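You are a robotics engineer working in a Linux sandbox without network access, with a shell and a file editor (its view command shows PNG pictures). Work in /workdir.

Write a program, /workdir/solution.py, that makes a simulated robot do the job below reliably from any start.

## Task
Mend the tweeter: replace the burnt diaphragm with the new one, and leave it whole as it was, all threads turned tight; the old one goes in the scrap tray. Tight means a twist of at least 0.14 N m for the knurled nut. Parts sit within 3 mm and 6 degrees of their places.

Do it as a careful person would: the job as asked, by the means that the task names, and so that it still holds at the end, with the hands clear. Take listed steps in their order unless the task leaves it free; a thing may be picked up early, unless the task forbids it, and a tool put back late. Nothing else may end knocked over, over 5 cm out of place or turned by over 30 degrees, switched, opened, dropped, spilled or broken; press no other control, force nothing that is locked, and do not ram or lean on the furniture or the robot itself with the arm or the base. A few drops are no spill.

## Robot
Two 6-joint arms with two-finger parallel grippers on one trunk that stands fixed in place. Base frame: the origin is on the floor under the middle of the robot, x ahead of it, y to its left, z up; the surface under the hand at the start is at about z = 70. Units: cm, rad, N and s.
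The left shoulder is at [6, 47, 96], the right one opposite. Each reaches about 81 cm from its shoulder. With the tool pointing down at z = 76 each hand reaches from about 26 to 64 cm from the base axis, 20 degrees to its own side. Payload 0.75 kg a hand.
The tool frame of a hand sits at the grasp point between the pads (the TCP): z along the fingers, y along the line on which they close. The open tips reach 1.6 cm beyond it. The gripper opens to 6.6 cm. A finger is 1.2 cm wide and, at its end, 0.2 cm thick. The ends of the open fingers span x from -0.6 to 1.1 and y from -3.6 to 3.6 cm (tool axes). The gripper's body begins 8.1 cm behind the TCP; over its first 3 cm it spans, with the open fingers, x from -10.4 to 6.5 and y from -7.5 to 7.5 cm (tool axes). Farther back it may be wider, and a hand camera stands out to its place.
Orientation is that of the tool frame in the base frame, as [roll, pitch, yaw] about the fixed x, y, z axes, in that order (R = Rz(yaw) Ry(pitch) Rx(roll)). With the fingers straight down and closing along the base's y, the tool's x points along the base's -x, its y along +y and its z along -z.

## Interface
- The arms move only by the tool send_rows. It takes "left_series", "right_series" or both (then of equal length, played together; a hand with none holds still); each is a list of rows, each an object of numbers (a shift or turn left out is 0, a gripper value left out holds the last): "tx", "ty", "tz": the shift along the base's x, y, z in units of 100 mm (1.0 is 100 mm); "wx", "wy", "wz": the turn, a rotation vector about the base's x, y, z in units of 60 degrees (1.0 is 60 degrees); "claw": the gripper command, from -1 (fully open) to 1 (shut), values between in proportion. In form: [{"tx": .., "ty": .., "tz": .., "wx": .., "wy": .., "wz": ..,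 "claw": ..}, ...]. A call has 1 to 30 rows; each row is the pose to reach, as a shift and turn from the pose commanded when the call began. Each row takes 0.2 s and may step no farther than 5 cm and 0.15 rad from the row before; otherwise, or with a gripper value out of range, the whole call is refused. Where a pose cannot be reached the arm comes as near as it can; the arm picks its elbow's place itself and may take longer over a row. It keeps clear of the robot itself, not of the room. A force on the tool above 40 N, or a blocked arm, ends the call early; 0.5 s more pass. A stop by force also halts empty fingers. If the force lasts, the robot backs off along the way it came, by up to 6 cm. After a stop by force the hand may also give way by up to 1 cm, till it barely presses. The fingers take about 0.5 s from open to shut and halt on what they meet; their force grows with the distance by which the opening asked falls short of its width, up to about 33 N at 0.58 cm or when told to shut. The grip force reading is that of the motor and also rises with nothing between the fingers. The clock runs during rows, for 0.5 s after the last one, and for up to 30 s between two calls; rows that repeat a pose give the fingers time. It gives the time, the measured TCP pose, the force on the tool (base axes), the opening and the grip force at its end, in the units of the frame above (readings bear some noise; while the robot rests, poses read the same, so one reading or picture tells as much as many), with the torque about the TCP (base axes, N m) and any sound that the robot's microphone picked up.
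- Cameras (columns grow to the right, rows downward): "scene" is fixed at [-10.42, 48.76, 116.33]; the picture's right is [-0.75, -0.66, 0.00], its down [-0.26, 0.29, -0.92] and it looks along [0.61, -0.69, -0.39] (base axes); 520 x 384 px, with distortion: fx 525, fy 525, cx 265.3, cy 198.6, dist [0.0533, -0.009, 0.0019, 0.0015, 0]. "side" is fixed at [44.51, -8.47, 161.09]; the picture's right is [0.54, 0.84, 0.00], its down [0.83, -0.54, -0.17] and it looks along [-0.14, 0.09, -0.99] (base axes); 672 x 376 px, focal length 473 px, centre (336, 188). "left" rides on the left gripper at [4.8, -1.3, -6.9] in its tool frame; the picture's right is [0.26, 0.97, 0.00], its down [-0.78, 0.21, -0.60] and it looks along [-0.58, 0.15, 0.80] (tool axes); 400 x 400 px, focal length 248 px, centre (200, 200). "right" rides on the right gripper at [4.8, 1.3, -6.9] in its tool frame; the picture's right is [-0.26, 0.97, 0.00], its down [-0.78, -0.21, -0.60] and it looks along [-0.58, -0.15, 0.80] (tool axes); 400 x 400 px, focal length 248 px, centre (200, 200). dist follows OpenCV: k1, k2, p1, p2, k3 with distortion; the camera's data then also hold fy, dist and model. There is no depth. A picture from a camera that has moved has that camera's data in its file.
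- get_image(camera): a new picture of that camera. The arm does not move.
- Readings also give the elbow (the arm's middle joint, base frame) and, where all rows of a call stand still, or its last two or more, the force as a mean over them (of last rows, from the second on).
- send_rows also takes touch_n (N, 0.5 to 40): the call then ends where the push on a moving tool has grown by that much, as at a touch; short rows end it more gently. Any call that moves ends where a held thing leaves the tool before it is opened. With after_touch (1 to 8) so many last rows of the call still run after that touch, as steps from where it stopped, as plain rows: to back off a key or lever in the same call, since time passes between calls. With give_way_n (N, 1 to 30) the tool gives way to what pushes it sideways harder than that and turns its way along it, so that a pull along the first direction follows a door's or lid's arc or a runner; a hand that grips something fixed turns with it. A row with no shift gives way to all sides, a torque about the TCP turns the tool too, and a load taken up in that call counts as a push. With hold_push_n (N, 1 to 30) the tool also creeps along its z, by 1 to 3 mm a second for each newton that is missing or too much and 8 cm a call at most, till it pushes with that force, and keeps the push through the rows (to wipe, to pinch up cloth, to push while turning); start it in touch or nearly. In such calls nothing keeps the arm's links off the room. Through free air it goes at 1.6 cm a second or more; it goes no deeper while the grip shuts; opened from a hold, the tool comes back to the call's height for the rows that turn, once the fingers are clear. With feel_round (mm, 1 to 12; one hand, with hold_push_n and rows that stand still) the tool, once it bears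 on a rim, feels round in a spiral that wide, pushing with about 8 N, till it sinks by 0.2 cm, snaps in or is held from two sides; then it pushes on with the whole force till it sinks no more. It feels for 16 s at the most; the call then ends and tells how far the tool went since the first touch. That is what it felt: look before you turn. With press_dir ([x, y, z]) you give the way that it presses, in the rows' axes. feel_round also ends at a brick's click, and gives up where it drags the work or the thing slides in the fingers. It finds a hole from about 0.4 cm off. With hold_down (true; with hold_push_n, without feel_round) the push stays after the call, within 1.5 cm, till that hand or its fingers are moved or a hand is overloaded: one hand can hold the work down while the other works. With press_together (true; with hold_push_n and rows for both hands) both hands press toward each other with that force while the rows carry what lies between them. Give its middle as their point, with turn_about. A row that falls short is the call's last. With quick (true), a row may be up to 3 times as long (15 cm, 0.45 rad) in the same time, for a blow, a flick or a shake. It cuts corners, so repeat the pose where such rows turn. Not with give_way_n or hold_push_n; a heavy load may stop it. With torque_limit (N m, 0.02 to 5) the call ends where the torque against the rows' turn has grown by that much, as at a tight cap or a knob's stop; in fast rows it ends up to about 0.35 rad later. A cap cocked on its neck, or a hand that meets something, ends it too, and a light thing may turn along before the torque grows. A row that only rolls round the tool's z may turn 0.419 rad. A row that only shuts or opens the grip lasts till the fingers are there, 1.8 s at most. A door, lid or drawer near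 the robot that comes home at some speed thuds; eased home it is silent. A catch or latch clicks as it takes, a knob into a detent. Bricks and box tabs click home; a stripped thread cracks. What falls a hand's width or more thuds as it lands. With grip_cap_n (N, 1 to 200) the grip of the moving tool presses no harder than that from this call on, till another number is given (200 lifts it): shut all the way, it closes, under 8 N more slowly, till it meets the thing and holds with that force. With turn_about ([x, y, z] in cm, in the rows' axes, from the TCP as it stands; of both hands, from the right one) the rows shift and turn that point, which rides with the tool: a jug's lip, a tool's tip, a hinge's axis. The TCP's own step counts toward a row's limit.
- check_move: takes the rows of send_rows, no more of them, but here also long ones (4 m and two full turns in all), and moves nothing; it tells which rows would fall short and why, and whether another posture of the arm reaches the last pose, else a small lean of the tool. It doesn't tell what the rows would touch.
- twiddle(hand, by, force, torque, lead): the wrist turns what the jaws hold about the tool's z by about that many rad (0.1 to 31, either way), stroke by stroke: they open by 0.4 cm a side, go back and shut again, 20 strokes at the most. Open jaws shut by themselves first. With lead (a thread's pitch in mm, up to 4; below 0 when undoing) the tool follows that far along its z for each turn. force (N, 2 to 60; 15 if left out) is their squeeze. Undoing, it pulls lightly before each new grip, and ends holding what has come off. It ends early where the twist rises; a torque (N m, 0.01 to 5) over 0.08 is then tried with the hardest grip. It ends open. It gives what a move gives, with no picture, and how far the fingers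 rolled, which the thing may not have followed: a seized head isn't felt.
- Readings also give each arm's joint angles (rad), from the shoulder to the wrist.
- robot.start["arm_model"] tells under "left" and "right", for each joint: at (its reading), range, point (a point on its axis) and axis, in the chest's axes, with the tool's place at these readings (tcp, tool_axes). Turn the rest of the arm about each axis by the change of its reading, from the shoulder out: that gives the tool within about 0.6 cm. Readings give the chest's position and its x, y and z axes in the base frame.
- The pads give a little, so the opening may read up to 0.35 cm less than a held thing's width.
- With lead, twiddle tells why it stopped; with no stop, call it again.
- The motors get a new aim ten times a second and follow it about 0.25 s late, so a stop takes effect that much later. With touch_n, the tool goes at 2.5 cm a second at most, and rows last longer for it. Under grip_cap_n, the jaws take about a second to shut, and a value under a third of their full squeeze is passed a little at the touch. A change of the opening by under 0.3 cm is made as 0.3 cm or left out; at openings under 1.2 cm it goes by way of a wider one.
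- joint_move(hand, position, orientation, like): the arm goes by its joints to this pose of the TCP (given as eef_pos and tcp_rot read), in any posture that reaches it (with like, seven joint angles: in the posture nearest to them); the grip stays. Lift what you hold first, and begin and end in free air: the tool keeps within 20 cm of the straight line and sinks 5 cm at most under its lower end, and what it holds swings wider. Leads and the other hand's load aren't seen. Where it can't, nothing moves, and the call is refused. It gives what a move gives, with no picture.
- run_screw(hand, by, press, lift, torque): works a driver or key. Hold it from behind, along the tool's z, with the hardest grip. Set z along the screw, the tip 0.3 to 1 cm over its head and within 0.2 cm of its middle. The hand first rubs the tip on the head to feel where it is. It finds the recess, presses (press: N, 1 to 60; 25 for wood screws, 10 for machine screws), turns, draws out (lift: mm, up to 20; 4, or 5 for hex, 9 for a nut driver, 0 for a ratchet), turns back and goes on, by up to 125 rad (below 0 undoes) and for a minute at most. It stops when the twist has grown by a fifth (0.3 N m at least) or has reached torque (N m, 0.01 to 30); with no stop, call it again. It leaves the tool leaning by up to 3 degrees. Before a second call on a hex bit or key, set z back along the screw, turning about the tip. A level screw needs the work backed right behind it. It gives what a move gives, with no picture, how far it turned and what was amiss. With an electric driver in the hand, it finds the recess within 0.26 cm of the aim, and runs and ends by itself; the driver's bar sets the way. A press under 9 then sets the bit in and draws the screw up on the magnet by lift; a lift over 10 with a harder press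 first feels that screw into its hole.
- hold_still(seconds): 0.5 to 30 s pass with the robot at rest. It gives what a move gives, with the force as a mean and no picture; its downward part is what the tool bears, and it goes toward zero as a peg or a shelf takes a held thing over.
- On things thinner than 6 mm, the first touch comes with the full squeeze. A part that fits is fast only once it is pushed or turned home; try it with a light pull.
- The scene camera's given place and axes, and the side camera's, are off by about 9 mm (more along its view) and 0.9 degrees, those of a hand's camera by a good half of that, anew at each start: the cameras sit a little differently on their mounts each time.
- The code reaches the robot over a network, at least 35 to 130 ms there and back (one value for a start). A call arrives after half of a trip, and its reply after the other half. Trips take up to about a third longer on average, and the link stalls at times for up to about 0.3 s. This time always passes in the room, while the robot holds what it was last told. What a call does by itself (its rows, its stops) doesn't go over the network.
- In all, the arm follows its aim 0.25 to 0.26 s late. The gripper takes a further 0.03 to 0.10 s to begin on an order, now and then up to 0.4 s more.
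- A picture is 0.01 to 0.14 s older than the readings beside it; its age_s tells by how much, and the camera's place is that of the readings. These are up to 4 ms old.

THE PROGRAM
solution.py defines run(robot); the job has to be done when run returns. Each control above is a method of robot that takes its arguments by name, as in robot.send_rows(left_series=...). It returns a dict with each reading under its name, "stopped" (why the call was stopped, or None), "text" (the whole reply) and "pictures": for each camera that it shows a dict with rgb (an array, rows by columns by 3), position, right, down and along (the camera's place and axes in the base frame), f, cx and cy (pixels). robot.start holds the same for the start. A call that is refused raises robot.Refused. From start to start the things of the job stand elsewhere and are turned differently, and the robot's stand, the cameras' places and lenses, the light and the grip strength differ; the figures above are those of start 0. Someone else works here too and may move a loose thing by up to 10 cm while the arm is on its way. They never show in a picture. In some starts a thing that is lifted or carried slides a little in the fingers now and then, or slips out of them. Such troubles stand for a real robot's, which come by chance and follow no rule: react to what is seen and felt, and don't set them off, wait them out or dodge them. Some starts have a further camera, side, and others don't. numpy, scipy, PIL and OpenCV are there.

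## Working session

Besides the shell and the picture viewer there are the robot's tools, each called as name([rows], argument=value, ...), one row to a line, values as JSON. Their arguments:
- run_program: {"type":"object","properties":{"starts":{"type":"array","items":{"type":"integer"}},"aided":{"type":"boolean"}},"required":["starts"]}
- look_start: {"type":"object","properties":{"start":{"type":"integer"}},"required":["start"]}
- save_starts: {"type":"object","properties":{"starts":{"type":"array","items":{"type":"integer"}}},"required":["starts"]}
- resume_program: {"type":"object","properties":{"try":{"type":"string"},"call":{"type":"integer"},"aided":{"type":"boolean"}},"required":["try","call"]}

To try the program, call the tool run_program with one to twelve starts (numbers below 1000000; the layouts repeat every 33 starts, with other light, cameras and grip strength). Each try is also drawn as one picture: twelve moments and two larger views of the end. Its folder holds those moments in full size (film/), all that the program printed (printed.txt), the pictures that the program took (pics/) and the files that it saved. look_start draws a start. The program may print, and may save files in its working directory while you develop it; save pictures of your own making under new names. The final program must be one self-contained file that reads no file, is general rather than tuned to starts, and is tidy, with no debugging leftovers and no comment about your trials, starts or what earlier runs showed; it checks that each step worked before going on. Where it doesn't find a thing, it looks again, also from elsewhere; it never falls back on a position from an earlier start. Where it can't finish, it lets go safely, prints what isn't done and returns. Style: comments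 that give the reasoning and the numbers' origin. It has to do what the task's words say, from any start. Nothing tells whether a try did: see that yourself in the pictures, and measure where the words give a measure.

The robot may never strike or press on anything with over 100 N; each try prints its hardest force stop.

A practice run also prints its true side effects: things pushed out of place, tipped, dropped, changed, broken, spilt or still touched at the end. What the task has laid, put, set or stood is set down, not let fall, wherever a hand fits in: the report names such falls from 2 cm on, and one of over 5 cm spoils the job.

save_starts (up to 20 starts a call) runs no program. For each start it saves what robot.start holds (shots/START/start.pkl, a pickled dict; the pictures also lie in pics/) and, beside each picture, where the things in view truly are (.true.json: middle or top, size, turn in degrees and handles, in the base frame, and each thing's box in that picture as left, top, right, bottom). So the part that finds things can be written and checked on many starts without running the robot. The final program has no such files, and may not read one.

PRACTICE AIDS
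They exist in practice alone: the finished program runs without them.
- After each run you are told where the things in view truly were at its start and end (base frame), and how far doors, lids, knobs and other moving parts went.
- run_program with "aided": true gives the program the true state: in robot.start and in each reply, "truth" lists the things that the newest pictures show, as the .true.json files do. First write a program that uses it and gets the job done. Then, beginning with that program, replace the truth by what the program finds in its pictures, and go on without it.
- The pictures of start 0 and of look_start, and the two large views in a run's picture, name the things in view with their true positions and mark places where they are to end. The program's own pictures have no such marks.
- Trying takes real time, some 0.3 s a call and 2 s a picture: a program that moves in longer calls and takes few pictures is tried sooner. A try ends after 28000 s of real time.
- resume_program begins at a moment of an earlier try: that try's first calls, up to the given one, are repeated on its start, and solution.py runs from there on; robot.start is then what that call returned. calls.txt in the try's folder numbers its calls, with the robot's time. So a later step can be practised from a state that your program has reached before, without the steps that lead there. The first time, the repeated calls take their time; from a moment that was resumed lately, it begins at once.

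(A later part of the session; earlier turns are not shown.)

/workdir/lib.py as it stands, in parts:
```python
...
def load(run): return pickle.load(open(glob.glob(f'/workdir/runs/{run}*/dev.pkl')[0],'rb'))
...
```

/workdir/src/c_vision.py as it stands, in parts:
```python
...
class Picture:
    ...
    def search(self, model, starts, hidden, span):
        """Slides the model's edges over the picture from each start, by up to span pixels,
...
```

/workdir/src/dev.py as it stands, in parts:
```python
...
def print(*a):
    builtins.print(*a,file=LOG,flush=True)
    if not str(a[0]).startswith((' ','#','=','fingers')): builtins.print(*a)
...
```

```bash
cd /workdir && python3 - <<'P'
import re,glob
import numpy as np
for f in sorted(glob.glob('runs/022_*/log.txt')+glob.glob('runs/016_*/log.txt')):
    n=0;out=[]
    for l in open(f):
        if '(in the hand)' in l:
            n+=1
            m=re.search(r' d\[(.*?)\]',l)
            if 'NOT SEEN' in l or np.abs(np.array(m[1].split(),float)).max()>0.22: out.append(l.strip()[:190])
    print(f[5:-8],n,len(out))
    if '022' in f:
        for o in out[:7]: print('    ',o)
P
```

```text
016_start1 2 0
016_start10 7 1
016_start11 7 1
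016_start12 2 0
016_start21 32 0
016_start3 7 0
016_start31 32 2
016_start5 7 0
016_start6 7 0
016_start7 32 0
016_start8 40 1
016_start9 32 0
022_start1 32 0
022_start10 8 2
     #146 t=266.1 pic 32 burnt diaphragm (in the hand) 0.86/71 [ 0.06 -0.03  8.19] y-0.2 t0.6 d[ 0.   -0.04  0.28]  true [0.   0.   8.15] y-0 t0
     #150 t=270.9 pic 34 burnt diaphragm (in the hand) 0.42/72 0.61/71 NOT SEEN at [ 0.99 14.91  3.65] y-0.0 t0.1  true [ 0.9  14.9   2.95] y-0 t0
022_start11 32 1
     #132 t=247.9 pic 26 cover (in the hand) 0.91/82 [0.21 0.16 8.3 ] y0.1 t0.4 d[-0.    0.07  0.41]  true [0.2  0.1  8.25] y-0 t0
022_start12 62 4
     #167 t=298.2 pic 35 burnt diaphragm (in the hand) 0.95/73 [ 0.14 -0.19  8.13] y0.5 t0.7 d[ 0.01 -0.07  0.28]  true [ 0.1  -0.2   8.05] y-0 t1
     #193 t=343.2 pic 43 new diaphragm (in the hand) 0.51/73 0.78/72 [0.06 0.04 7.44] y179.9 t1.0 d[-0.    0.07 -0.37]  true [-0.   -0.1   7.35] y179 t1
     #217 t=376.8 pic 52 cover (in the hand) 0.99/80 [ 0.08 -0.01  7.33] y-0.1 t0.3 d[ 0.   0.  -0.6]  true [-0.   -0.1   7.25] y-0 t1
     #414 t=634.5 pic 84 left nut (in the hand) 0.82/33 [0.69 2.09 8.54] y-31.7 t21.3 d[ 0.17 -0.28  0.03]  true [0.4 2.4 8.6] y-47 t22
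022_start13 32 1
     #153 t=274.2 pic 32 burnt diaphragm (in the hand) 0.96/74 [ 0.02 -0.09  8.06] y-0.0 t0.2 d[-0.   -0.12  0.3 ]  true [ 0.1  -0.1   7.95] y-0 t0
022_start14 32 0
022_start15 32 0
022_start3 34 1
     #170 t=312.2 pic 42 new diaphragm (in the hand) 0.99/72 [-7.55 -9.72  3.12] y-150.0 t0.7 d[ 0.   -0.01 -0.25]  true [-7.6  -9.5   3.05] y-150 t0
022_start5 32 0
022_start6 32 0
022_start7 32 0
022_start8 42 3
     #170 t=282.9 pic 27 cover (in the hand) 0.61/82 0.94/80 [ -7.53 -10.38   2.78] y149.9 t0.9 d[-0.02 -0.01 -0.49]  true [ -7.7  -10.4    2.65] y150 t1
     #398 t=583.0 pic 74 left nut (in the hand) 0.70/33 0.47/38 NOT SEEN at [-0.74  3.94  6.48] y-30.0 t2.1  true [-0.7  3.8  6.6] y-72 t20
     #400 t=585.1 pic 75 left nut (in the hand) 0.53/38 0.53/38 NOT SEEN at [-0.73  3.94  5.55] y-30.1 t2.8  true [-0.87  3.89  5.8 ] y-72 t32
```

```bash
cd /workdir && grep -n -B12 -A6 "has slipped" runs/022_start12/log.txt | cut -c1-210; echo; sed -n '/checkpoint 8/,$p' runs/022_start12/log.txt | cut -c1-200 | head -36
```

```text
94-   #116 t=217.0 push to [-8.57 12.53  2.13] tool [-8.59 12.66  2.33] w2.06 g32.9 F[-5.7, 6.5, 11.8] M[0.1, 0.09, 0.07] lag[  1   6  -9  -2 -13  -1]
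95-   #117 t=218.2 push to [-8.57 12.53  1.88] tool [-8.56 12.62  2.33] w2.06 g33.3 F[-8.3, 9.8, 16.6] M[0.18, 0.09, 0.05] lag[  1  12  -9   2 -16  -1]
96-   #120 t=220.8 pic 23 left nut (aside) 0.82/51 [-8.54 12.55 -0.09] y0.2 t0.1 d[-0.04 -0.04 -0.09]  true [-8.8 12.6  0. ] y-16 t0
97-=== checkpoint 3 at call 120 t=220.8
98- #120 t=220.8 PLAN cover aside: right grasp yaw -90 lean 0 -> [ -8.5 -16.5   0. ] y180.0 t0.0 aside
99-   #123 t=229.1 pic 24 r magnet 1.00/64 innov mm [ 0.4 -0.1  0.4] deg [-0.1  0.  -0.5]
100-   #125 t=231.8 settle True calls 1 miss mm [-0.2 -0.7 -1.1] deg [ 0.1  0.5 -0. ]
101-   #126 t=231.8 pic 25 r magnet 1.00/45 innov mm [ 0.1  0.  -0.2] deg [-0.2  0.1  0. ]
102-   #127 t=233.7 shut tool [-0.01 -0.21  6.34] w4.7 g33.2 F[4.6, 6.1, 0.0] M[-0.12, -0.01, 0.01] lag[  0 -29 -11   0   4  -1]
103-   #128 t=236.0 STOPPED stopped in row 6 (right hand): the held thing left the tool; the commanded pose is now the measured one
104-   #129 t=236.8 reset moved [-0.04  0.05  0.06] tool [-0.02 -0.15  8.92] w0.0 g24.6 F[-0.8, -0.8, -0.3] M[-0.01, -0.09, -0.01] lag[  0 -29  -9  -1   2   0]
105-   #129 t=236.8 push to [-0.01 -0.21  9.94] tool [-0.02 -0.15  8.92] w0.0 g24.6 F[-0.8, -0.8, -0.3] M[-0.01, -0.09, -0.01] lag[  0 -29  -9  -1   2   0]
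106:Looking again: the cover has slipped out of the fingers.
107-   #132 t=241.9 pic 26 r magnet not seen [(0.72, 85)]
108-   #132 t=241.9 pic 26 cover (aside) 0.99/81 [0.05 0.03 4.13] y-0.3 t0.3 d[0.05 0.03 0.03]  true [0.   0.   4.05] y-0 t0
109- #132 t=241.9 PLAN cover aside: right grasp yaw -90 lean 0 -> [ -8.5 -16.5   0. ] y180.0 t0.0 aside
110-   #134 t=247.1 pic 27 r magnet 1.00/64 innov mm [0.  0.3 0.1] deg [-0. -0.  0.]
111-   #139 t=252.8 settle True calls 4 miss mm [ 0.5 -0.9 -0.7] deg [ 0.1  0.1 -0. ]
112-   #140 t=252.8 pic 28 r magnet 1.00/45 innov mm [ 0.1 -0.2 -0. ] deg [-0.1  0.  -0. ]

=== checkpoint 8 at call 285 t=495.0
 #285 t=495.0 PLAN left nut on the studs: left grasp yaw -30 lean 0 -> [0.   3.   5.63] y-30.0 t0.0 on the studs
   #288 t=504.1 pic 67 left nut (aside) 0.90/51 [-8.59 12.55 -0.17] y0.2 t0.1 d[-0.05 -0.   -0.08]  true [-8.8 12.7  0. ] y-16 t0
   #292 t=508.6 settle True calls 3 miss mm [-0.   0.3 -0.9] deg [-0.1 -0.4 -0.5]
   #293 t=508.6 pic 68 left nut (aside) 0.94/51 [-8.58 12.53 -0.16] y0.2 t0.5 d[ 0.01 -0.02  0.02]  true [-8.8 12.7  0. ] y-16 t0
   #294 t=510.0 shut tool [-8.52 12.54  1.99] w2.06 g33.2 F[0.1, -0.8, -0.4] M[0.03, 0.05, 0.02] lag[ -4 -42  14   7 -11   0]
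   #295 t=511.7 push to [-8.52 12.54  3.19] tool [-8.6  12.64  3.13] w2.06 g33.0 F[4.5, -5.2, -3.9] M[-0.14, -0.12, 0.03] lag[ -4 -64  24   4 -10   2]
   #296 t=511.7 pic 69 left nut (in the hand) 0.94/34 [-8.62 12.67  1.02] y0.6 t0.2 d[0.02 0.01 0.03]  true [-8.9 12.8  1.2] y-16 t0
 #296 t=511.7 PLAN left nut on the studs: left grasp yaw -29 lean 0 -> [0.   3.   5.63] y-30.0 t0.0 on the studs
   #298 t=515.9 pic 70 l magnet not seen [(0.18, 57), (0.19, 59)]
   #298 t=515.9 pic 70 left nut (in the hand) 0.94/35 [0.15 2.78 8.11] y-30.4 t2.2 d[-0.01  0.02 -0.13]  true [0.5 2.3 9.1] y-47 t4
   #308 t=526.5 settle False calls 10 miss mm [-3.7  4.1 -2.7] deg [1.  1.1 0.1]
   #309 t=526.5 pic 71 l magnet 1.00/56 innov mm [-0.1  0.6  0.8] deg [-0.1  0.   0.7]
   #309 t=526.5 pic 71 left nut (in the hand) 1.00/35 [0.49 2.49 7.71] y-29.4 t3.6 d[ 0. -0.  0.]  true [0.4 2.6 7.7] y-46 t4
   #319 t=537.2 settle False calls 10 miss mm [-4.6  4.7 -2.6] deg [1.1 1.3 0. ]
   #320 t=537.2 pic 72 l magnet 1.00/54 innov mm [-0.2  0.2 -0.5] deg [0. 0. 0.]
   #320 t=537.2 pic 72 left nut (in the hand) 1.00/35 [0.57 2.4  7.57] y-30.0 t3.8 d[-0.  0.  0.]  true [0.5 2.5 7.6] y-47 t4
   #330 t=547.7 settle False calls 10 miss mm [-3.   4.5 -0.1] deg [0.9 0.7 0. ]
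   #331 t=549.7 sink 1.01 tool [0.65 2.22 9.16] w2.06 g33.1 F[-0.1, 1.5, 1.2] M[0.0, 0.02, -0.01] lag[ -5 -69 108  14 -56   4]
   #332 t=551.1 sink 0.58 tool [0.81 2.   8.97] w2.06 g32.5 F[-1.7, 2.3, 1.1] M[-0.01, 0.04, 0.02] lag[ -5 -37  39  12 -21   4]
   #333 t=552.5 sink 0.39 tool [0.96 1.86 8.95] w2.06 g33.1 F[-1.9, 1.2, 1.2] M[0.11, 0.17, 0.01] lag[ -5 -17  -3  12   0   3]
   #334 t=552.5 pic 73 l magnet 1.00/45 innov mm [-1.   0.9 -0.2] deg [ 0.1  0.  -0. ]
   #334 t=552.5 pic 73 left nut (in the hand) 1.00/34 [0.99 1.83 6.69] y-30.2 t5.2 d[ 0.   -0.01 -0.01]  true [0.9 1.9 6.7] y-47 t5
   #335 t=554.9 push to [0.01 2.97 8.08] tool [0.57 2.35 8.62] w2.06 g32.7 F[5.4, -5.2, 1.4] M[-0.22, -0.28, -0.03] lag[ -3 -50  79  13 -19   6]
   #336 t=554.9 pic 74 l magnet 0.82/50 innov mm [ 0.5 -1.7  0.4] deg [-0.1 -0.  -0.1]
   #336 t=554.9 pic 74 left nut (in the hand) 0.89/35 [0.77 2.   6.4 ] y-30.3 t7.0 d[ 0.05 -0.06 -0.02]  true [0.63 1.99 6.4 ] y-48 t7
   #337 t=556.8 push to [0.02 2.95 9.92] tool [ 0.41  2.6  10.44] w2.06 g32.8 F[1.7, -1.5, -3.2] M[-0.16, -0.11, 0.04] lag[  -3 -106   81    6  -43   11]
   #338 t=556.8 pic 75 l magnet 1.00/56 innov mm [0.2 0.2 0.4] deg [ 0.  -0.  -0.2]
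   #338 t=556.8 pic 75 left nut (in the hand) 0.97/34 [0.54 2.52 8.11] y-30.4 t5.1 d[-0.02  0.03 -0.1 ]  true [0.45 2.59 8.1 ] y-48 t5
   #348 t=567.9 settle False calls 10 miss mm [-3.1  4.1  0.9] deg [ 0.7  0.7 -0.1]
   #349 t=567.9 pic 76 l magnet 1.00/57 innov mm [-0.1  0.2 -0.3] deg [ 0.1  0.  -0.1]
   #349 t=567.9 pic 76 left nut (in the hand) 1.00/34 [0.38 2.53 7.23] y-30.1 t4.7 d[ 0. -0. -0.]  true [0.35 2.59 7.2 ] y-47 t5
   #359 t=578.2 settle False calls 10 miss mm [-3.4  4.4 -5.8] deg [ 1.3  1.2 -0. ]
   #360 t=578.2 pic 77 l magnet 1.00/56 innov mm [ 0.3 -0.4  0.2] deg [-0.  -0.  -0.1]
   #360 t=578.2 pic 77 left nut (in the hand) 1.00/34 [0.56 2.31 7.95] y-30.1 t5.5 d[-0.  0.  0.]  true [0.44 2.39 8.  ] y-47 t6
   #370 t=588.9 settle False calls 10 miss mm [-3.4  3.5 -5.4] deg [1.  1.1 0.1]
```

```bash
cd /workdir && python3 - <<'P'
import pickle,numpy as np
np.set_printoptions(precision=3,suppress=True,linewidth=200)
d=pickle.load(open('runs/022_start12/dev.pkl','rb'))
for c in d['calls']:
    if 295<=c['call']<=312: print(c['call'],c['n'],c['q'],np.round(1000*(c['aim']-c['q'])).astype(int),c['tool'][:3,3],np.round(1000*c['learned'][:,1:5]).astype(int).tolist())
p=[x for x in d['pics'] if x['call']==309][0]; print(p['state'])
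P
sed -n '/checkpoint 8/,$p' runs/022_start8/log.txt | sed -E 's/F\[[^]]*\] M\[[^]]*\]//' | cut -c1-190 | head -70
```

```text
295 5 [ 0.883  0.752  1.534 -0.014  0.946  0.354] [ -4 -64  24   4 -10   2] [-8.595 12.637  3.13 ] [[-17, 17, -1, -16], [-17, 18, 6, -6]]
297 15 [ 0.876  1.154  0.463 -0.018  1.561 -0.194] [ -9 -47  60  10 -33   4] [ 0.097  2.801 10.353] [[-17, 17, -1, -16], [-17, 18, 6, -6]]
299 2 [ 0.876  1.143  0.501 -0.014  1.511 -0.186] [-11 -84  51  11 -32   5] [0.25  2.504 9.883] [[-20, 25, -1, -19], [-25, 21, 6, -13]]
300 2 [ 0.876  1.144  0.498 -0.017  1.515 -0.187] [-10 -89  57   8 -25  -3] [0.296 2.563 9.908] [[-24, 25, -1, -23], [-25, 25, 7, -15]]
301 2 [ 0.875  1.148  0.485 -0.017  1.523 -0.187] [-10 -93  68  15 -40  -4] [ 0.343  2.536 10.048] [[-25, 25, -1, -23], [-25, 25, 7, -15]]
302 2 [ 0.876  1.149  0.482 -0.017  1.524 -0.191] [ -7 -97  77  17 -49  -1] [ 0.358  2.506 10.099] [[-25, 25, 0, -25], [-25, 25, 9, -17]]
303 2 [ 0.876  1.147  0.483 -0.008  1.522 -0.19 ] [ -7 -94  74  11 -46   2] [ 0.253  2.361 10.166] [[-25, 25, 1, -25], [-25, 25, 11, -20]]
304 2 [ 0.876  1.149  0.478 -0.021  1.523 -0.192] [ -7 -94  75   7 -45   4] [ 0.488  2.472 10.185] [[-25, 25, 0, -25], [-25, 25, 9, -23]]
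305 2 [ 0.874  1.152  0.469 -0.011  1.524 -0.19 ] [ -9 -96  83  13 -46   7] [ 0.465  2.301 10.328] [[-25, 25, 5, -25], [-25, 25, 11, -25]]
306 3 [ 0.874  1.162  0.462 -0.012  1.527 -0.19 ] [ -5 -62  96   8 -46   3] [0.464 2.362 9.913] [[-25, 25, 4, -25], [-25, 25, 10, -25]]
307 2 [ 0.874  1.162  0.466 -0.015  1.529 -0.189] [  -5 -107   87   11  -49    2] [0.413 2.5   9.772] [[-25, 25, 4, -25], [-25, 25, 10, -25]]
308 2 [ 0.874  1.153  0.481 -0.016  1.52  -0.19 ] [ -5 -95  66  17 -33   3] [0.414 2.502 9.862] [[-25, 25, 4, -25], [-25, 25, 10, -25]]
310 2 [ 0.875  1.155  0.476 -0.016  1.522 -0.202] [  -5 -103   85   19  -51   -1] [0.421 2.53  9.981] [[-25, 25, 5, -25], [-25, 25, 12, -25]]
311 2 [ 0.875  1.159  0.468 -0.014  1.525 -0.202] [  -5 -105   91   17  -53    3] [ 0.445  2.473 10.02 ] [[-25, 25, 5, -25], [-25, 25, 12, -25]]
312 2 [ 0.875  1.154  0.476 -0.014  1.521 -0.205] [  -5 -100   81   11  -48    6] [ 0.428  2.474 10.059] [[-25, 25, 5, -25], [-25, 25, 12, -25]]
[  0.006   0.011  -0.019   0.014  -0.067   0.017 -44.541   2.489 -71.088   0.004   0.004  -0.009   0.008  -0.355  -0.018  -0.159  -0.004   0.   ]
=== checkpoint 8 at call 314 t=495.6
 #314 t=495.6 PLAN left nut on the studs: left grasp yaw -30 lean 0 -> [0.   3.   5.63] y-30.0 t0.0 on the studs
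   #317 t=504.6 pic 64 left nut (aside) 0.71/51 0.75/51 [-8.42 12.46 -0.14] y0.1 t0.5 d[ 0.05  0.05 -0.12]  true [-8.72 12.35  0.  ] y-29 t0
   #318 t=505.7 settle True calls 1 miss mm [ 0.4 -1.8 -1.6] deg [-0.   0.7  0.3]
   #320 t=508.1 settle True calls 1 miss mm [ 0.2 -0.9 -0.5] deg [0.3 0.2 0.3]
   #321 t=508.1 pic 65 left nut (aside) 0.90/51 [-8.42 12.46 -0.12] y0.1 t0.1 d[0.01 0.01 0.02]  true [-8.72 12.35  0.  ] y-29 t0
   #322 t=509.2 settle True calls 1 miss mm [ 0.1 -0.7 -0.2] deg [0.3 0.3 0.3]
   #323 t=510.4 shut tool [-8.49 12.6   1.89] w2.08 g33.0  lag[  0 -11 -19  -4   1   7]
   #324 t=512.0 push to [-8.49 12.6   3.09] tool [-8.68 12.83  2.88] w2.08 g32.5  lag[  0 -31 -16  -3   9   7]
   #325 t=512.0 pic 66 left nut (in the hand) 0.86/37 [-8.56 12.78  0.89] y-0.2 t0.5 d[0.02 0.01 0.02]  true [-8.92 12.75  1.  ] y-29 t1
 #325 t=512.0 PLAN left nut on the studs: left grasp yaw -30 lean 0 -> [0.   3.   5.63] y-30.0 t0.0 on the studs
   #327 t=516.3 pic 67 l magnet 1.00/59 innov mm [0.3 0.3 0.3] deg [-0.   0.   0.6]
   #327 t=516.3 pic 67 left nut (in the hand) 1.00/35 [0.08 3.09 7.56] y-29.4 t0.5 d[ 0.02 -0.02 -0.1 ]  true [-0.05  3.1   7.6 ] y-70 t1
   #337 t=526.5 settle False calls 10 miss mm [ 2.3 -3.4  3.1] deg [-0.7 -0.5 -0. ]
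   #338 t=526.5 pic 68 l magnet 1.00/55 innov mm [ 0.1 -0.4  0.1] deg [ 0. -0.  0.]
   #338 t=526.5 pic 68 left nut (in the hand) 1.00/35 [-0.2   3.28  7.05] y-29.9 t0.8 d[-0.  0.  0.]  true [-0.26  3.3   7.1 ] y-71 t1
   #348 t=536.5 settle False calls 10 miss mm [ 2.6 -4.4  4.5] deg [-1.1 -0.8 -0.1]
   #349 t=536.5 pic 69 l magnet 1.00/54 innov mm [ 0.1 -0.2 -0. ] deg [ 0. -0.  0.]
   #349 t=536.5 pic 69 left nut (in the hand) 0.91/35 [-0.26  3.45  6.93] y-29.9 t1.4 d[-0.01  0.02  0.03]  true [-0.36  3.39  6.9 ] y-71 t1
   #359 t=546.9 settle False calls 10 miss mm [ 2.4 -3.3  4.6] deg [-0.6 -0.4  0. ]
   #360 t=548.2 sink 0.54 tool [-0.39  3.57  8.95] w2.05 g32.6  lag[  0  30 -38   1  22   5]
   #361 t=548.2 pic 70 l magnet 0.98/54 innov mm [ 0.  -0.5  0.1] deg [-0. -0. -0.]
   #361 t=548.2 pic 70 left nut (in the hand) 1.00/34 [-0.3   3.39  6.87] y-30.0 t0.2 d[ 0.02 -0.04 -0.03]  true [-0.36  3.29  6.9 ] y-71 t0
   #362 t=549.8 push to [-0.1   3.14  9.74] tool [-0.5   3.65  9.16] w2.05 g32.5  lag[  1  13 -50   0  13   6]
   #363 t=549.8 pic 71 l magnet 1.00/51 innov mm [-0.  -0.  -0.1] deg [0. 0. 0.]
   #363 t=549.8 pic 71 left nut (in the hand) 0.97/35 [-0.43  3.55  7.06] y-30.0 t1.0 d[ 0. -0.  0.]  true [-0.56  3.49  7.1 ] y-71 t1
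   #373 t=560.0 settle False calls 10 miss mm [ 2.9 -4.1  5. ] deg [-0.7 -0.6  0.1]
   #374 t=560.0 pic 72 l magnet 1.00/54 innov mm [ 0.3 -0.   0.1] deg [ 0. -0.  0.]
   #374 t=560.0 pic 72 left nut (in the hand) 1.00/35 [-0.29  3.44  6.91] y-30.1 t0.6 d[-0.01  0.03  0.04]  true [-0.36  3.39  6.9 ] y-71 t0
   #384 t=570.1 settle False calls 10 miss mm [ 3.5 -4.5  4.3] deg [-0.8 -0.8 -0.1]
   #385 t=570.1 pic 73 l magnet 1.00/53 innov mm [-0.1  0.1 -0.1] deg [ 0.  0. -0.]
   #385 t=570.1 pic 73 left nut (in the hand) 0.97/35 [-0.36  3.46  6.9 ] y-29.9 t0.8 d[ 0.   -0.   -0.01]  true [-0.46  3.39  6.9 ] y-71 t0
   #395 t=580.2 settle False calls 10 miss mm [ 3.5 -4.3  4.5] deg [-0.9 -0.8 -0.1]
   #396 t=581.6 sink 0.55 tool [-0.5   3.68  8.89] w2.05 g32.4  lag[  0  31 -43   2  27   5]
   #397 t=583.0 sink 0.48 tool [-0.77  4.04  8.52] w2.05 g32.9  lag[  1  29 -52   0  24   4]
   #398 t=583.0 pic 74 l magnet 0.97/39 innov mm [-0.1 -0.3  0.3] deg [-0. -0. -0.]
   #398 t=583.0 pic 74 left nut (in the hand) 0.70/33 0.47/38 NOT SEEN at [-0.74  3.94  6.48] y-30.0 t2.1  true [-0.7  3.8  6.6] y-72 t20
   #399 t=585.1 push to [-0.09  3.12  7.88] tool [-0.69  3.95  7.63] w2.05 g33.3  lag[  1  15 -43   2 -22   6]
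   #400 t=585.1 pic 75 l magnet 1.00/29 innov mm [-0.6  0.3 -0.3] deg [0.1 0.1 0. ]
   #400 t=585.1 pic 75 left nut (in the hand) 0.53/38 0.53/38 NOT SEEN at [-0.73  3.94  5.55] y-30.1 t2.8  true [-0.87  3.89  5.8 ] y-72 t32
   #401 t=588.1 STOPPED stopped in row 8 (left hand): the torque grew by the amount asked; the commanded pose is now the measured one
   #402 t=589.0 reset moved [-0.09  0.09  0.11] tool [0.8  4.16 7.9 ] w2.05 g33.6  lag[  0  -9 -22   1  11   0]
   #402 t=589.0 roll 2.509 tool [0.8  4.16 7.9 ] w2.05 g33.6  lag[  0  -9 -22   1  11   0] nut [0.9 4.1 6.2] y156 t33
   #404 t=593.8 roll -2.838 tool [0.78 4.19 8.13] w3.37 g0.1  lag[  0 -21   6   0  -6  12] nut [ 0.  -3.   5.6] y-35 t0
   #408 t=597.9 settle True calls 4 miss mm [-0.1  0.7 -0.1] deg [-0.3 -0.2 -0. ]
   #410 t=599.7 settle True calls 1 miss mm [ 0.3 -0.1  0.3] deg [-0.2 -0.1 -0. ]
   #412 t=601.7 roll -2.859 tool [-0.09  3.09  7.99] w0.43 g32.9  lag[  0 -21 -21   1  10  -9] nut [ 0.  -3.   5.6] y-35 t0
Looking again: the left nut is not between the fingers.
   #416 t=608.6 pic 76 l magnet 1.00/52 innov mm [ 0.3 -0.6  0.7] deg [-0.1 -0.1 -0.1]
   #416 t=608.6 pic 76 left nut (aside) 0.14/51 NOT SEEN at [0.   3.   5.63] y-0.0 t0.0  true [ 0.  -3.   5.6] y-35 t0
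   #416 t=608.6 pic 76 left nut (aside) 0.31/51 NOT SEEN at [0.   3.   6.08] y-0.0 t0.0  true [ 0.  -3.   5.6] y-35 t0
   #418 t=609.9 pic 77 l magnet 1.00/54 innov mm [ 0.1 -0.3  0.2] deg [ 0.  -0.  -0.1]
   #418 t=609.9 pic 77 left nut (aside) 0.91/53 [-0.7   7.58 -0.37] y0.0 t0.2 d[ 0.3   0.08 -0.37]  true [-0.6  7.6  0. ] y46 t180
 #418 t=609.9 PLAN left nut on the studs: left grasp yaw 90 lean 0 -> [0.   3.   5.63] y-150.0 t0.0 on the studs
   #420 t=614.1 pic 78 left nut (aside) 0.83/52 [-0.72  7.57 -0.41] y-0.0 t0.2 d[-0.02 -0.01 -0.04]  true [-0.6  7.6  0. ] y46 t180
   #423 t=617.4 settle True calls 3 miss mm [ 0.3  0.8 -2.9] deg [-0.2 -0.   0.1]
   #425 t=620.0 settle True calls 1 miss mm [-1.   0.8 -1.3] deg [ 0.2  0.  -0.1]
   #426 t=620.0 pic 79 left nut (aside) 0.76/41 0.78/41 [-0.74  7.53 -0.37] y-0.0 t0.7 d[-0.02 -0.05  0.04]  true [-0.6  7.6  0. ] y46 t180
   #427 t=621.2 settle True calls 1 miss mm [ 0.1 -0.8 -1.1] deg [-0.2 -0.4  0.1]
   #428 t=622.4 shut tool [-0.76  7.62  1.8 ] w2.08 g32.8  lag[ -1 -22  -6   0  -2  -3]
   #429 t=624.0 push to [-0.76  7.62  3.  ] tool [-0.9   7.8   2.96] w2.08 g33.0  lag[  0 -50   2  -1   2  -3]
   #430 t=624.0 pic 80 left nut (in the hand) 0.86/37 [-0.93  7.74  0.78] y0.0 t0.4 d[-0.    0.02 -0.  ]  true [-0.8  7.8  1.2] y46 t179
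 #430 t=624.0 PLAN left nut on the studs: left grasp yaw 90 lean 0 -> [0.   3.   5.63] y-150.0 t0.0 on the studs
   #432 t=630.6 pic 81 l magnet 1.00/56 innov mm [ 0.2  0.  -0.5] deg [ 0.1 -0.  -0.2]
   #432 t=630.6 pic 81 left nut (in the hand) 0.95/38 [-0.23  3.43  7.04] y-150.3 t1.3 d[-0.01  0.04  0.04]  true [-0.2  3.4  7.4] y-104 t179
   #433 t=631.7 settle True calls 1 miss mm [-0.8  1.1  2.1] deg [ 0.2  0.4 -0.1]
   #434 t=631.7 pic 82 l magnet 1.00/61 innov mm [ 0.4 -0.3  0.1] deg [-0.  -0.  -0.1]
   #434 t=631.7 pic 82 left nut (in the hand) 0.97/37 [0.18 2.78 7.11] y-150.0 t1.2 d[ 0.02 -0.03 -0.03]  true [0.2 2.8 7.5] y-103 t179
   #439 t=636.8 settle True calls 5 miss mm [-0.1  0.5 -0.1] deg [ 0.3  0.3 -0.1]
   #440 t=636.8 pic 83 l magnet 0.98/61 innov mm [ 0.1 -0.  -0.2] deg [ 0.  0. -0.]
```

```bash
cd /workdir && ls && wc -l src/*.py && cat build.sh && cat src/a_head.py src/b_shapes.py
```

```text
ba.py
batch.py
build.sh
col.py
ed.py
findtest.py
kin.py
lg.sh
lib.py
old
pics
plantest.py
runs
sheet.py
shots
show.py
solution.py
src
start0
stats.py
t1.py
t2.py
tight.py
v
x1.py
x2.py
x3.py
x4.py
x5.py
x6.py
x7.py
x8.py
  150 src/a_head.py
  174 src/b_shapes.py
  201 src/c_vision.py
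  364 src/d_arm.py
  119 src/dev.py
  194 src/e_room.py
  584 src/f_job.py
 1786 total
#!/bin/sh
# ./build.sh final | ./build.sh harness.py [LAST [RUN CHECKPOINT]]
cd /workdir
cat src/[a-g]_*.py > solution.py
if [ "$1" != final ]; then
cat src/dev.py $1 >> solution.py
python3 - "$@" <<'P'
import sys,glob,pickle,base64
a=sys.argv[1:]; r=''
if len(a)>2:
    c=pickle.load(open(glob.glob(f'runs/{a[2]}*/dev.pkl')[0],'rb'))['checkpoints'][int(a[3])]; r=base64.b64encode(pickle.dumps(c)).decode(); print('resume at call',c['n'])
open('solution.py','a').write(f'LAST={a[1] if len(a)>1 else 8}\nRESUME={r!r}\n')
P
fi
python3 -c "exec(open('solution.py').read())"
import cv2
import numpy as np
from scipy.spatial.transform import Rotation

UP = np.array([0.0, 0.0, 1.0])


class Trouble(Exception):
    """A step that could not be done."""


class Lost(Exception):
    """A thing is not where it was thought to be, in the hand or on the board."""

    def __init__(self, thing, how):
        super().__init__(f"the {thing.name} {how}")
        self.thing = thing


# ---------------------------------------------------------------- poses (4 x 4, cm)

def turn(vector):
    return Rotation.from_rotvec(vector).as_matrix()


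def turn_vector(R):
    return Rotation.from_matrix(R).as_rotvec()


def pose(p=(0, 0, 0), R=None):
    T = np.eye(4)
    T[:3, 3] = p
    if R is not None:
        T[:3, :3] = R
    return T


def flat(x, y, z=0.0, yaw=0.0):
    """The pose of a thing that lies level."""
    return pose((x, y, z), turn(UP * yaw))


def downward(p, yaw):
    """A tool pose with the fingers straight down; at yaw 0 they close along y."""
    return pose(p, turn(UP * yaw) @ np.diag([-1.0, 1.0, -1.0]))


def inv(T):
    return pose(-T[:3, :3].T @ T[:3, 3], T[:3, :3].T)


def apply(T, points):
    return np.asarray(points, float) @ T[:3, :3].T + T[:3, 3]


def twist(six):
    """A small pose change from its rotation vector and shift."""
    return pose(six[3:], turn(six[:3]))


def untwist(T):
    return np.r_[turn_vector(T[:3, :3]), T[:3, 3]]


def shifted(T, by):
    return pose(by) @ T


def raised(T, by):
    return shifted(T, UP * by)


def turned(T, vector, about):
    return pose(about) @ pose(R=turn(vector)) @ pose(-np.asarray(about, float)) @ T


def between(A, B, share):
    w = turn_vector(B[:3, :3] @ A[:3, :3].T)
    return pose(A[:3, 3] + share * (B[:3, 3] - A[:3, 3]), turn(share * w) @ A[:3, :3])


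def yaw_of(T):
    return float(np.arctan2(-T[0, 1], T[1, 1]))


def tilt_of(T):
    return float(np.arccos(np.clip(T[2, 2], -1, 1)))


def wrap(angle, period=2 * np.pi):
    return (angle + period / 2) % period - period / 2


def spread(turns, shifts):
    """A covariance for a pose from its standard deviations (rad, cm)."""
    return np.diag(np.r_[np.broadcast_to(turns, 3), np.broadcast_to(shifts, 3)] ** 2)


class Chain:
    """One arm's kinematics, from the model that the robot gives at the start."""

    def __init__(self, start, side):
        model = start["arm_model"][side]
        chest = pose(start["chest position"], np.array(start["chest axes"], float).T)
        # One of the seven listed joints is a dummy without an axis.
        self.used = [i for i, a in enumerate(model["axis"]) if np.linalg.norm(a) > 0.5]
        self.zero = np.array(model["at"])[self.used]
        self.limits = np.array(model["range"])[self.used]
        self.points = apply(chest, np.array(model["point"])[self.used])
        axes = np.array(model["axis"])[self.used] @ chest[:3, :3].T
        self.axes = axes / np.linalg.norm(axes, axis=1)[:, None]
        self.crosses = np.array([np.cross(np.eye(3), a) for a in self.axes])
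        tool_axes = chest[:3, :3] @ np.array(model["tool_axes"]).T
        self.tool = pose(apply(chest, model["tcp"]), Rotation.from_matrix(tool_axes).as_matrix())
        self.shoulder = self.points[1]
        self.clockwise = float(np.sign(self.axes[-1] @ self.tool[:3, 2]))   # the arms are mirrored
        self.hand = float(np.linalg.norm(self.tool[:3, 3] - self.points[4]))
        self.span = float(np.linalg.norm(self.points[2] - self.points[1])
                          + np.linalg.norm(self.points[4] - self.points[2]))

    def forward(self, q, jacobian=False):
        T, axes, points = np.eye(4), [], []
        for axis, point, K, angle in zip(self.axes, self.points, self.crosses, q - self.zero):
            axes.append(T[:3, :3] @ axis)
            points.append(apply(T, point))
            R = np.eye(3) + np.sin(angle) * K + (1 - np.cos(angle)) * K @ K
            T = T @ pose(point - R @ point, R)
        T = T @ self.tool
        if not jacobian:
            return T
        axes = np.array(axes)
        return T, np.vstack([axes.T, np.cross(axes, T[:3, 3] - np.array(points)).T])

    def inverse(self, goal, q):
        """The joint angles nearest to q that give this pose, or come as near as can be."""
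        q = np.array(q, float)
        weight = np.r_[[self.hand] * 3, 1, 1, 1]
        for _ in range(60):
            T, J = self.forward(q, True)
            error = weight * np.r_[turn_vector(goal[:3, :3] @ T[:3, :3].T), goal[:3, 3] - T[:3, 3]]
            if np.abs(error).max() < 1e-3:
                break
            J = J * weight[:, None]
            step = np.linalg.solve(J.T @ J + 0.05 * np.eye(6), J.T @ error)
            q += step * min(1.0, 0.3 / max(np.abs(step).max(), 1e-9))
            # The last joint turns all but full circle; its callers choose the way round.
            q[:-1] = np.clip(q[:-1], self.limits[:-1, 0], self.limits[:-1, 1])
        return q


# ---------------------------------------------------------------- the shapes of things
# Sizes are in cm and were measured by fitting these outlines to close pictures from many
# sides. The room's frame here is the tweeter's: the origin lies on the board under the
# magnet's axis, x points away from the robot, and the studs stand on the y axis.

PLATE_HALF, PLATE_FOOT, PLATE_TOP = 4.5, 0.2, 0.59
MAGNET_RADIUS, STEEL_RADIUS, STEEL_TOP = 4.1, 3.95, 3.2
STUD_Y, STUD_TOP, STUD_RADIUS = 3.0, 6.9, 0.2
PART_HALF, PART_CORNER = (2.4, 4.0), 1.8     # the outline of cover and diaphragms
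FLANGE, COVER_HEIGHT = 0.9, 1.53
LABEL_HALF = (0.8, 1.5)
HOLE_RADIUS = 0.3
NUT_RADIUS, NUT_FACE, NUT_HEIGHT, NUT_COLLAR = 1.1, 1.08, 1.4, 0.45
TRAY_HALF, TRAY_CORNER, TRAY_HEIGHT, TRAY_FLOOR = (5.25, 6.25), 1.0, 2.8, 0.4
CLEAT_HALF, CLEAT_TOP = 5.55, 0.9
BOARD_FRONT, BOARD_SIDE, BOARD_HEIGHT = -12.5, 22.5, 1.2
LEAFLET_FOOT, LEAFLET_LEAN = 7.85, 0.53      # it stands behind the tweeter and leans back
TIP = 1.7                                    # how far the fingertips reach beyond the TCP

# Which way the colour changes from inside an edge to outside it, as weights of R, G, B.
BRIGHTER, DARKER, ANY = (1, 1, 1), (-1, -1, -1), (0, 0, 0)
LESS_YELLOW, LESS_BLUE = (-1, -1, 1), (0, 0, -1)


def circle(radius, count, centre=(0, 0)):
    """Points on a circle and their outward normals."""
    angles = np.arange(count) * 2 * np.pi / count
    normals = np.c_[np.cos(angles), np.sin(angles)]
    return normals * radius + centre, normals


def rounded(half, corner, step):
    """Points on a rounded rectangle and their outward normals."""
    inner = np.array(half) - corner
    points, normals = [], []
    for axis in (0, 1):
        count = max(1, round(2 * inner[1 - axis] / step))
        for along in ((np.arange(count) + 0.5) / count * 2 - 1) * inner[1 - axis]:
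            for sign in (1, -1):
                normal = np.eye(2)[axis] * sign
                points.append(normal * half[axis] + np.eye(2)[1 - axis] * along)
                normals.append(normal)
    count = 4 * round(corner * np.pi / 2 / step)
    for angle in (np.arange(count) + 0.5) * 2 * np.pi / max(count, 1):
        normal = np.array([np.cos(angle), np.sin(angle)])
        points.append(np.sign(normal) * inner + corner * normal)
        normals.append(normal)
    return np.array(points), np.array(normals)


def outside(points, half, corner):
    """How far points lie outside a rounded rectangle; below zero within it."""
    beyond = np.abs(points[..., :2]) - half + corner
    return np.linalg.norm(np.maximum(beyond, 0), axis=-1) + np.minimum(beyond.max(axis=-1), 0) - corner


def lifted(points, z):
    return np.c_[points, np.broadcast_to(z, len(points))]


def prism(points, bottom, top):
    return np.r_[lifted(points, bottom), lifted(points, top)]


def edges(outline, z, change, keep=slice(None)):
    """A table of edge points: place, tangent, outward direction and colour change."""
    points, normals = outline
    normals = lifted(normals, 0.0)
    table = np.c_[lifted(points, z), np.cross(UP, normals), normals,
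                  np.broadcast_to(change, (len(points), 3))]
    return table[keep]


def facing(outline, eye):
    """Where an upright wall shows its face to the eye, so that its foot is the outline."""
    points, normals = outline
    return ((eye[:2] - points) * normals).sum(axis=1) > 0


def clear_of(table, eye, radius, top):
    """The edge points that an upright cylinder round the origin doesn't hide."""
    points = table[:, :3]
    rise = np.clip((top - points[:, 2]) / (eye[2] - points[:, 2]), 0, 1)
    ray = (eye - points)[:, :2]
    share = np.clip(-(points[:, :2] * ray).sum(axis=1) / (ray * ray).sum(axis=1), 0, rise)
    return table[np.linalg.norm(points[:, :2] + share[:, None] * ray, axis=1) > radius]


PLATE_OUTLINE = rounded((PLATE_HALF, PLATE_HALF), 0.25, 0.25)
# Cleats, 5 cm long, hide the middle of each side.
PLATE_CORNERS = tuple(part[np.abs(PLATE_OUTLINE[0]).min(axis=1) > 2.8] for part in PLATE_OUTLINE)
STEEL_OUTLINE = circle(STEEL_RADIUS, 72)
PART_OUTLINE = rounded(PART_HALF, PART_CORNER, 0.35)
LABEL_OUTLINE = rounded(LABEL_HALF, 0.1, 0.25)
NUT_OUTLINE = circle(NUT_FACE, 36)
TRAY_OUTLINE = rounded(TRAY_HALF, TRAY_CORNER, 0.5)


def magnet_edges(eye):
    """The corners of the black plate against the wood, and the rim of the steel top."""
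    return np.r_[clear_of(edges(PLATE_CORNERS, np.where(facing(PLATE_CORNERS, eye), PLATE_FOOT, PLATE_TOP), BRIGHTER),
                          eye, MAGNET_RADIUS + 0.15, STEEL_TOP),
                 edges(STEEL_OUTLINE, STEEL_TOP, LESS_BLUE)]


def cover_edges(eye):
    foot = facing(PART_OUTLINE, eye)
    return np.r_[edges(PART_OUTLINE, COVER_HEIGHT, ANY, ~foot),
                 edges(LABEL_OUTLINE, COVER_HEIGHT, DARKER)]


def diaphragm_edges(eye):
    holes = [edges(circle(HOLE_RADIUS, 10, (0, y)), FLANGE, ANY) for y in (-STUD_Y, STUD_Y)]
    return np.vstack([edges(PART_OUTLINE, FLANGE, ANY)] + holes)


def nut_edges(eye):
    wall = circle(NUT_RADIUS, 36)
    return np.r_[edges(NUT_OUTLINE, NUT_HEIGHT, ANY), edges(wall, NUT_COLLAR, ANY, facing(wall, eye))]


def tray_edges(eye):
    return edges(TRAY_OUTLINE, TRAY_HEIGHT, LESS_YELLOW)


def finger_corners(width, sign):
    """In the tool's frame: the tip's outer front, inner front and inner back corners, then a
    point up the outer front edge and one up the inner back edge."""
    corners = np.array([[0.835, 0.225, 1.718], [0.835, -0.006, 1.718], [-0.137, -0.006, 1.718],
                        [1.603, 1.791, -2.0], [-1.824, 0.459, -3.0]])
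    corners[:, 1] = sign * (corners[:, 1] + width / 2)
    return corners


def finger_edges(width):
    """The three straight edges that outline each finger near its tip."""
    rows = []
    for sign in (1, -1):
        corners = finger_corners(width, sign)
        middle = corners[[0, 2, 3, 4]].mean(axis=0)
        for a, b, count, first, last in ((0, 3, 14, 0.06, 0.9), (1, 2, 6, 0.15, 0.85),
                                         (2, 4, 16, 0.05, 0.95)):
            along = corners[b] - corners[a]
            for share in np.linspace(first, last, count):
                point = corners[a] + share * along
                rows.append(np.r_[point, along, point - middle, BRIGHTER])
    return np.array(rows)


def finger_solids(width):
    """Convex pieces that hold the fingers as far up as a hand's camera sees them."""
    solids = []
    for sign in (1, -1):
        corners = finger_corners(width, sign)
        upper = np.array([[1.7, 0.4, -2.0], [2.0, 0.6, -4.0], [2.0, 2.7, -4.0],
                          [-2.4, 0.6, -4.6], [-2.4, 2.9, -4.6]])
        shoulder = np.array([[x, y, z] for x, z in ((2.0, -3.0), (3.0, -4.2), (2.8, -6.0), (0.0, -6.0))
                             for y in (0.5, 3.2)])
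        for extra in (upper, shoulder):
            extra[:, 1] = sign * (extra[:, 1] + width / 2)
        solids += [np.r_[corners, upper], shoulder]
    return solids



def hand_points(width):
    """Points on the outside of the fingers, the camera and the body, in the tool's frame."""
    fingers = [(x, side * (width / 2 + 0.3 + 0.45 * up), TIP - up)
               for up in (0, 0.8, 1.6, 3.0, 4.7) for side in (1, -1)
               for x in (-0.6 - 0.3 * up, 0.25, 1.1 + 0.2 * up)]
    camera = [(7.5, y, -5.5) for y in (-3.5, 3.5)]
    body = [(x, y, -8.1) for x in (-10.4, 6.5) for y in (-7.5, 7.5)]
    return np.array(fingers + camera + body)
```

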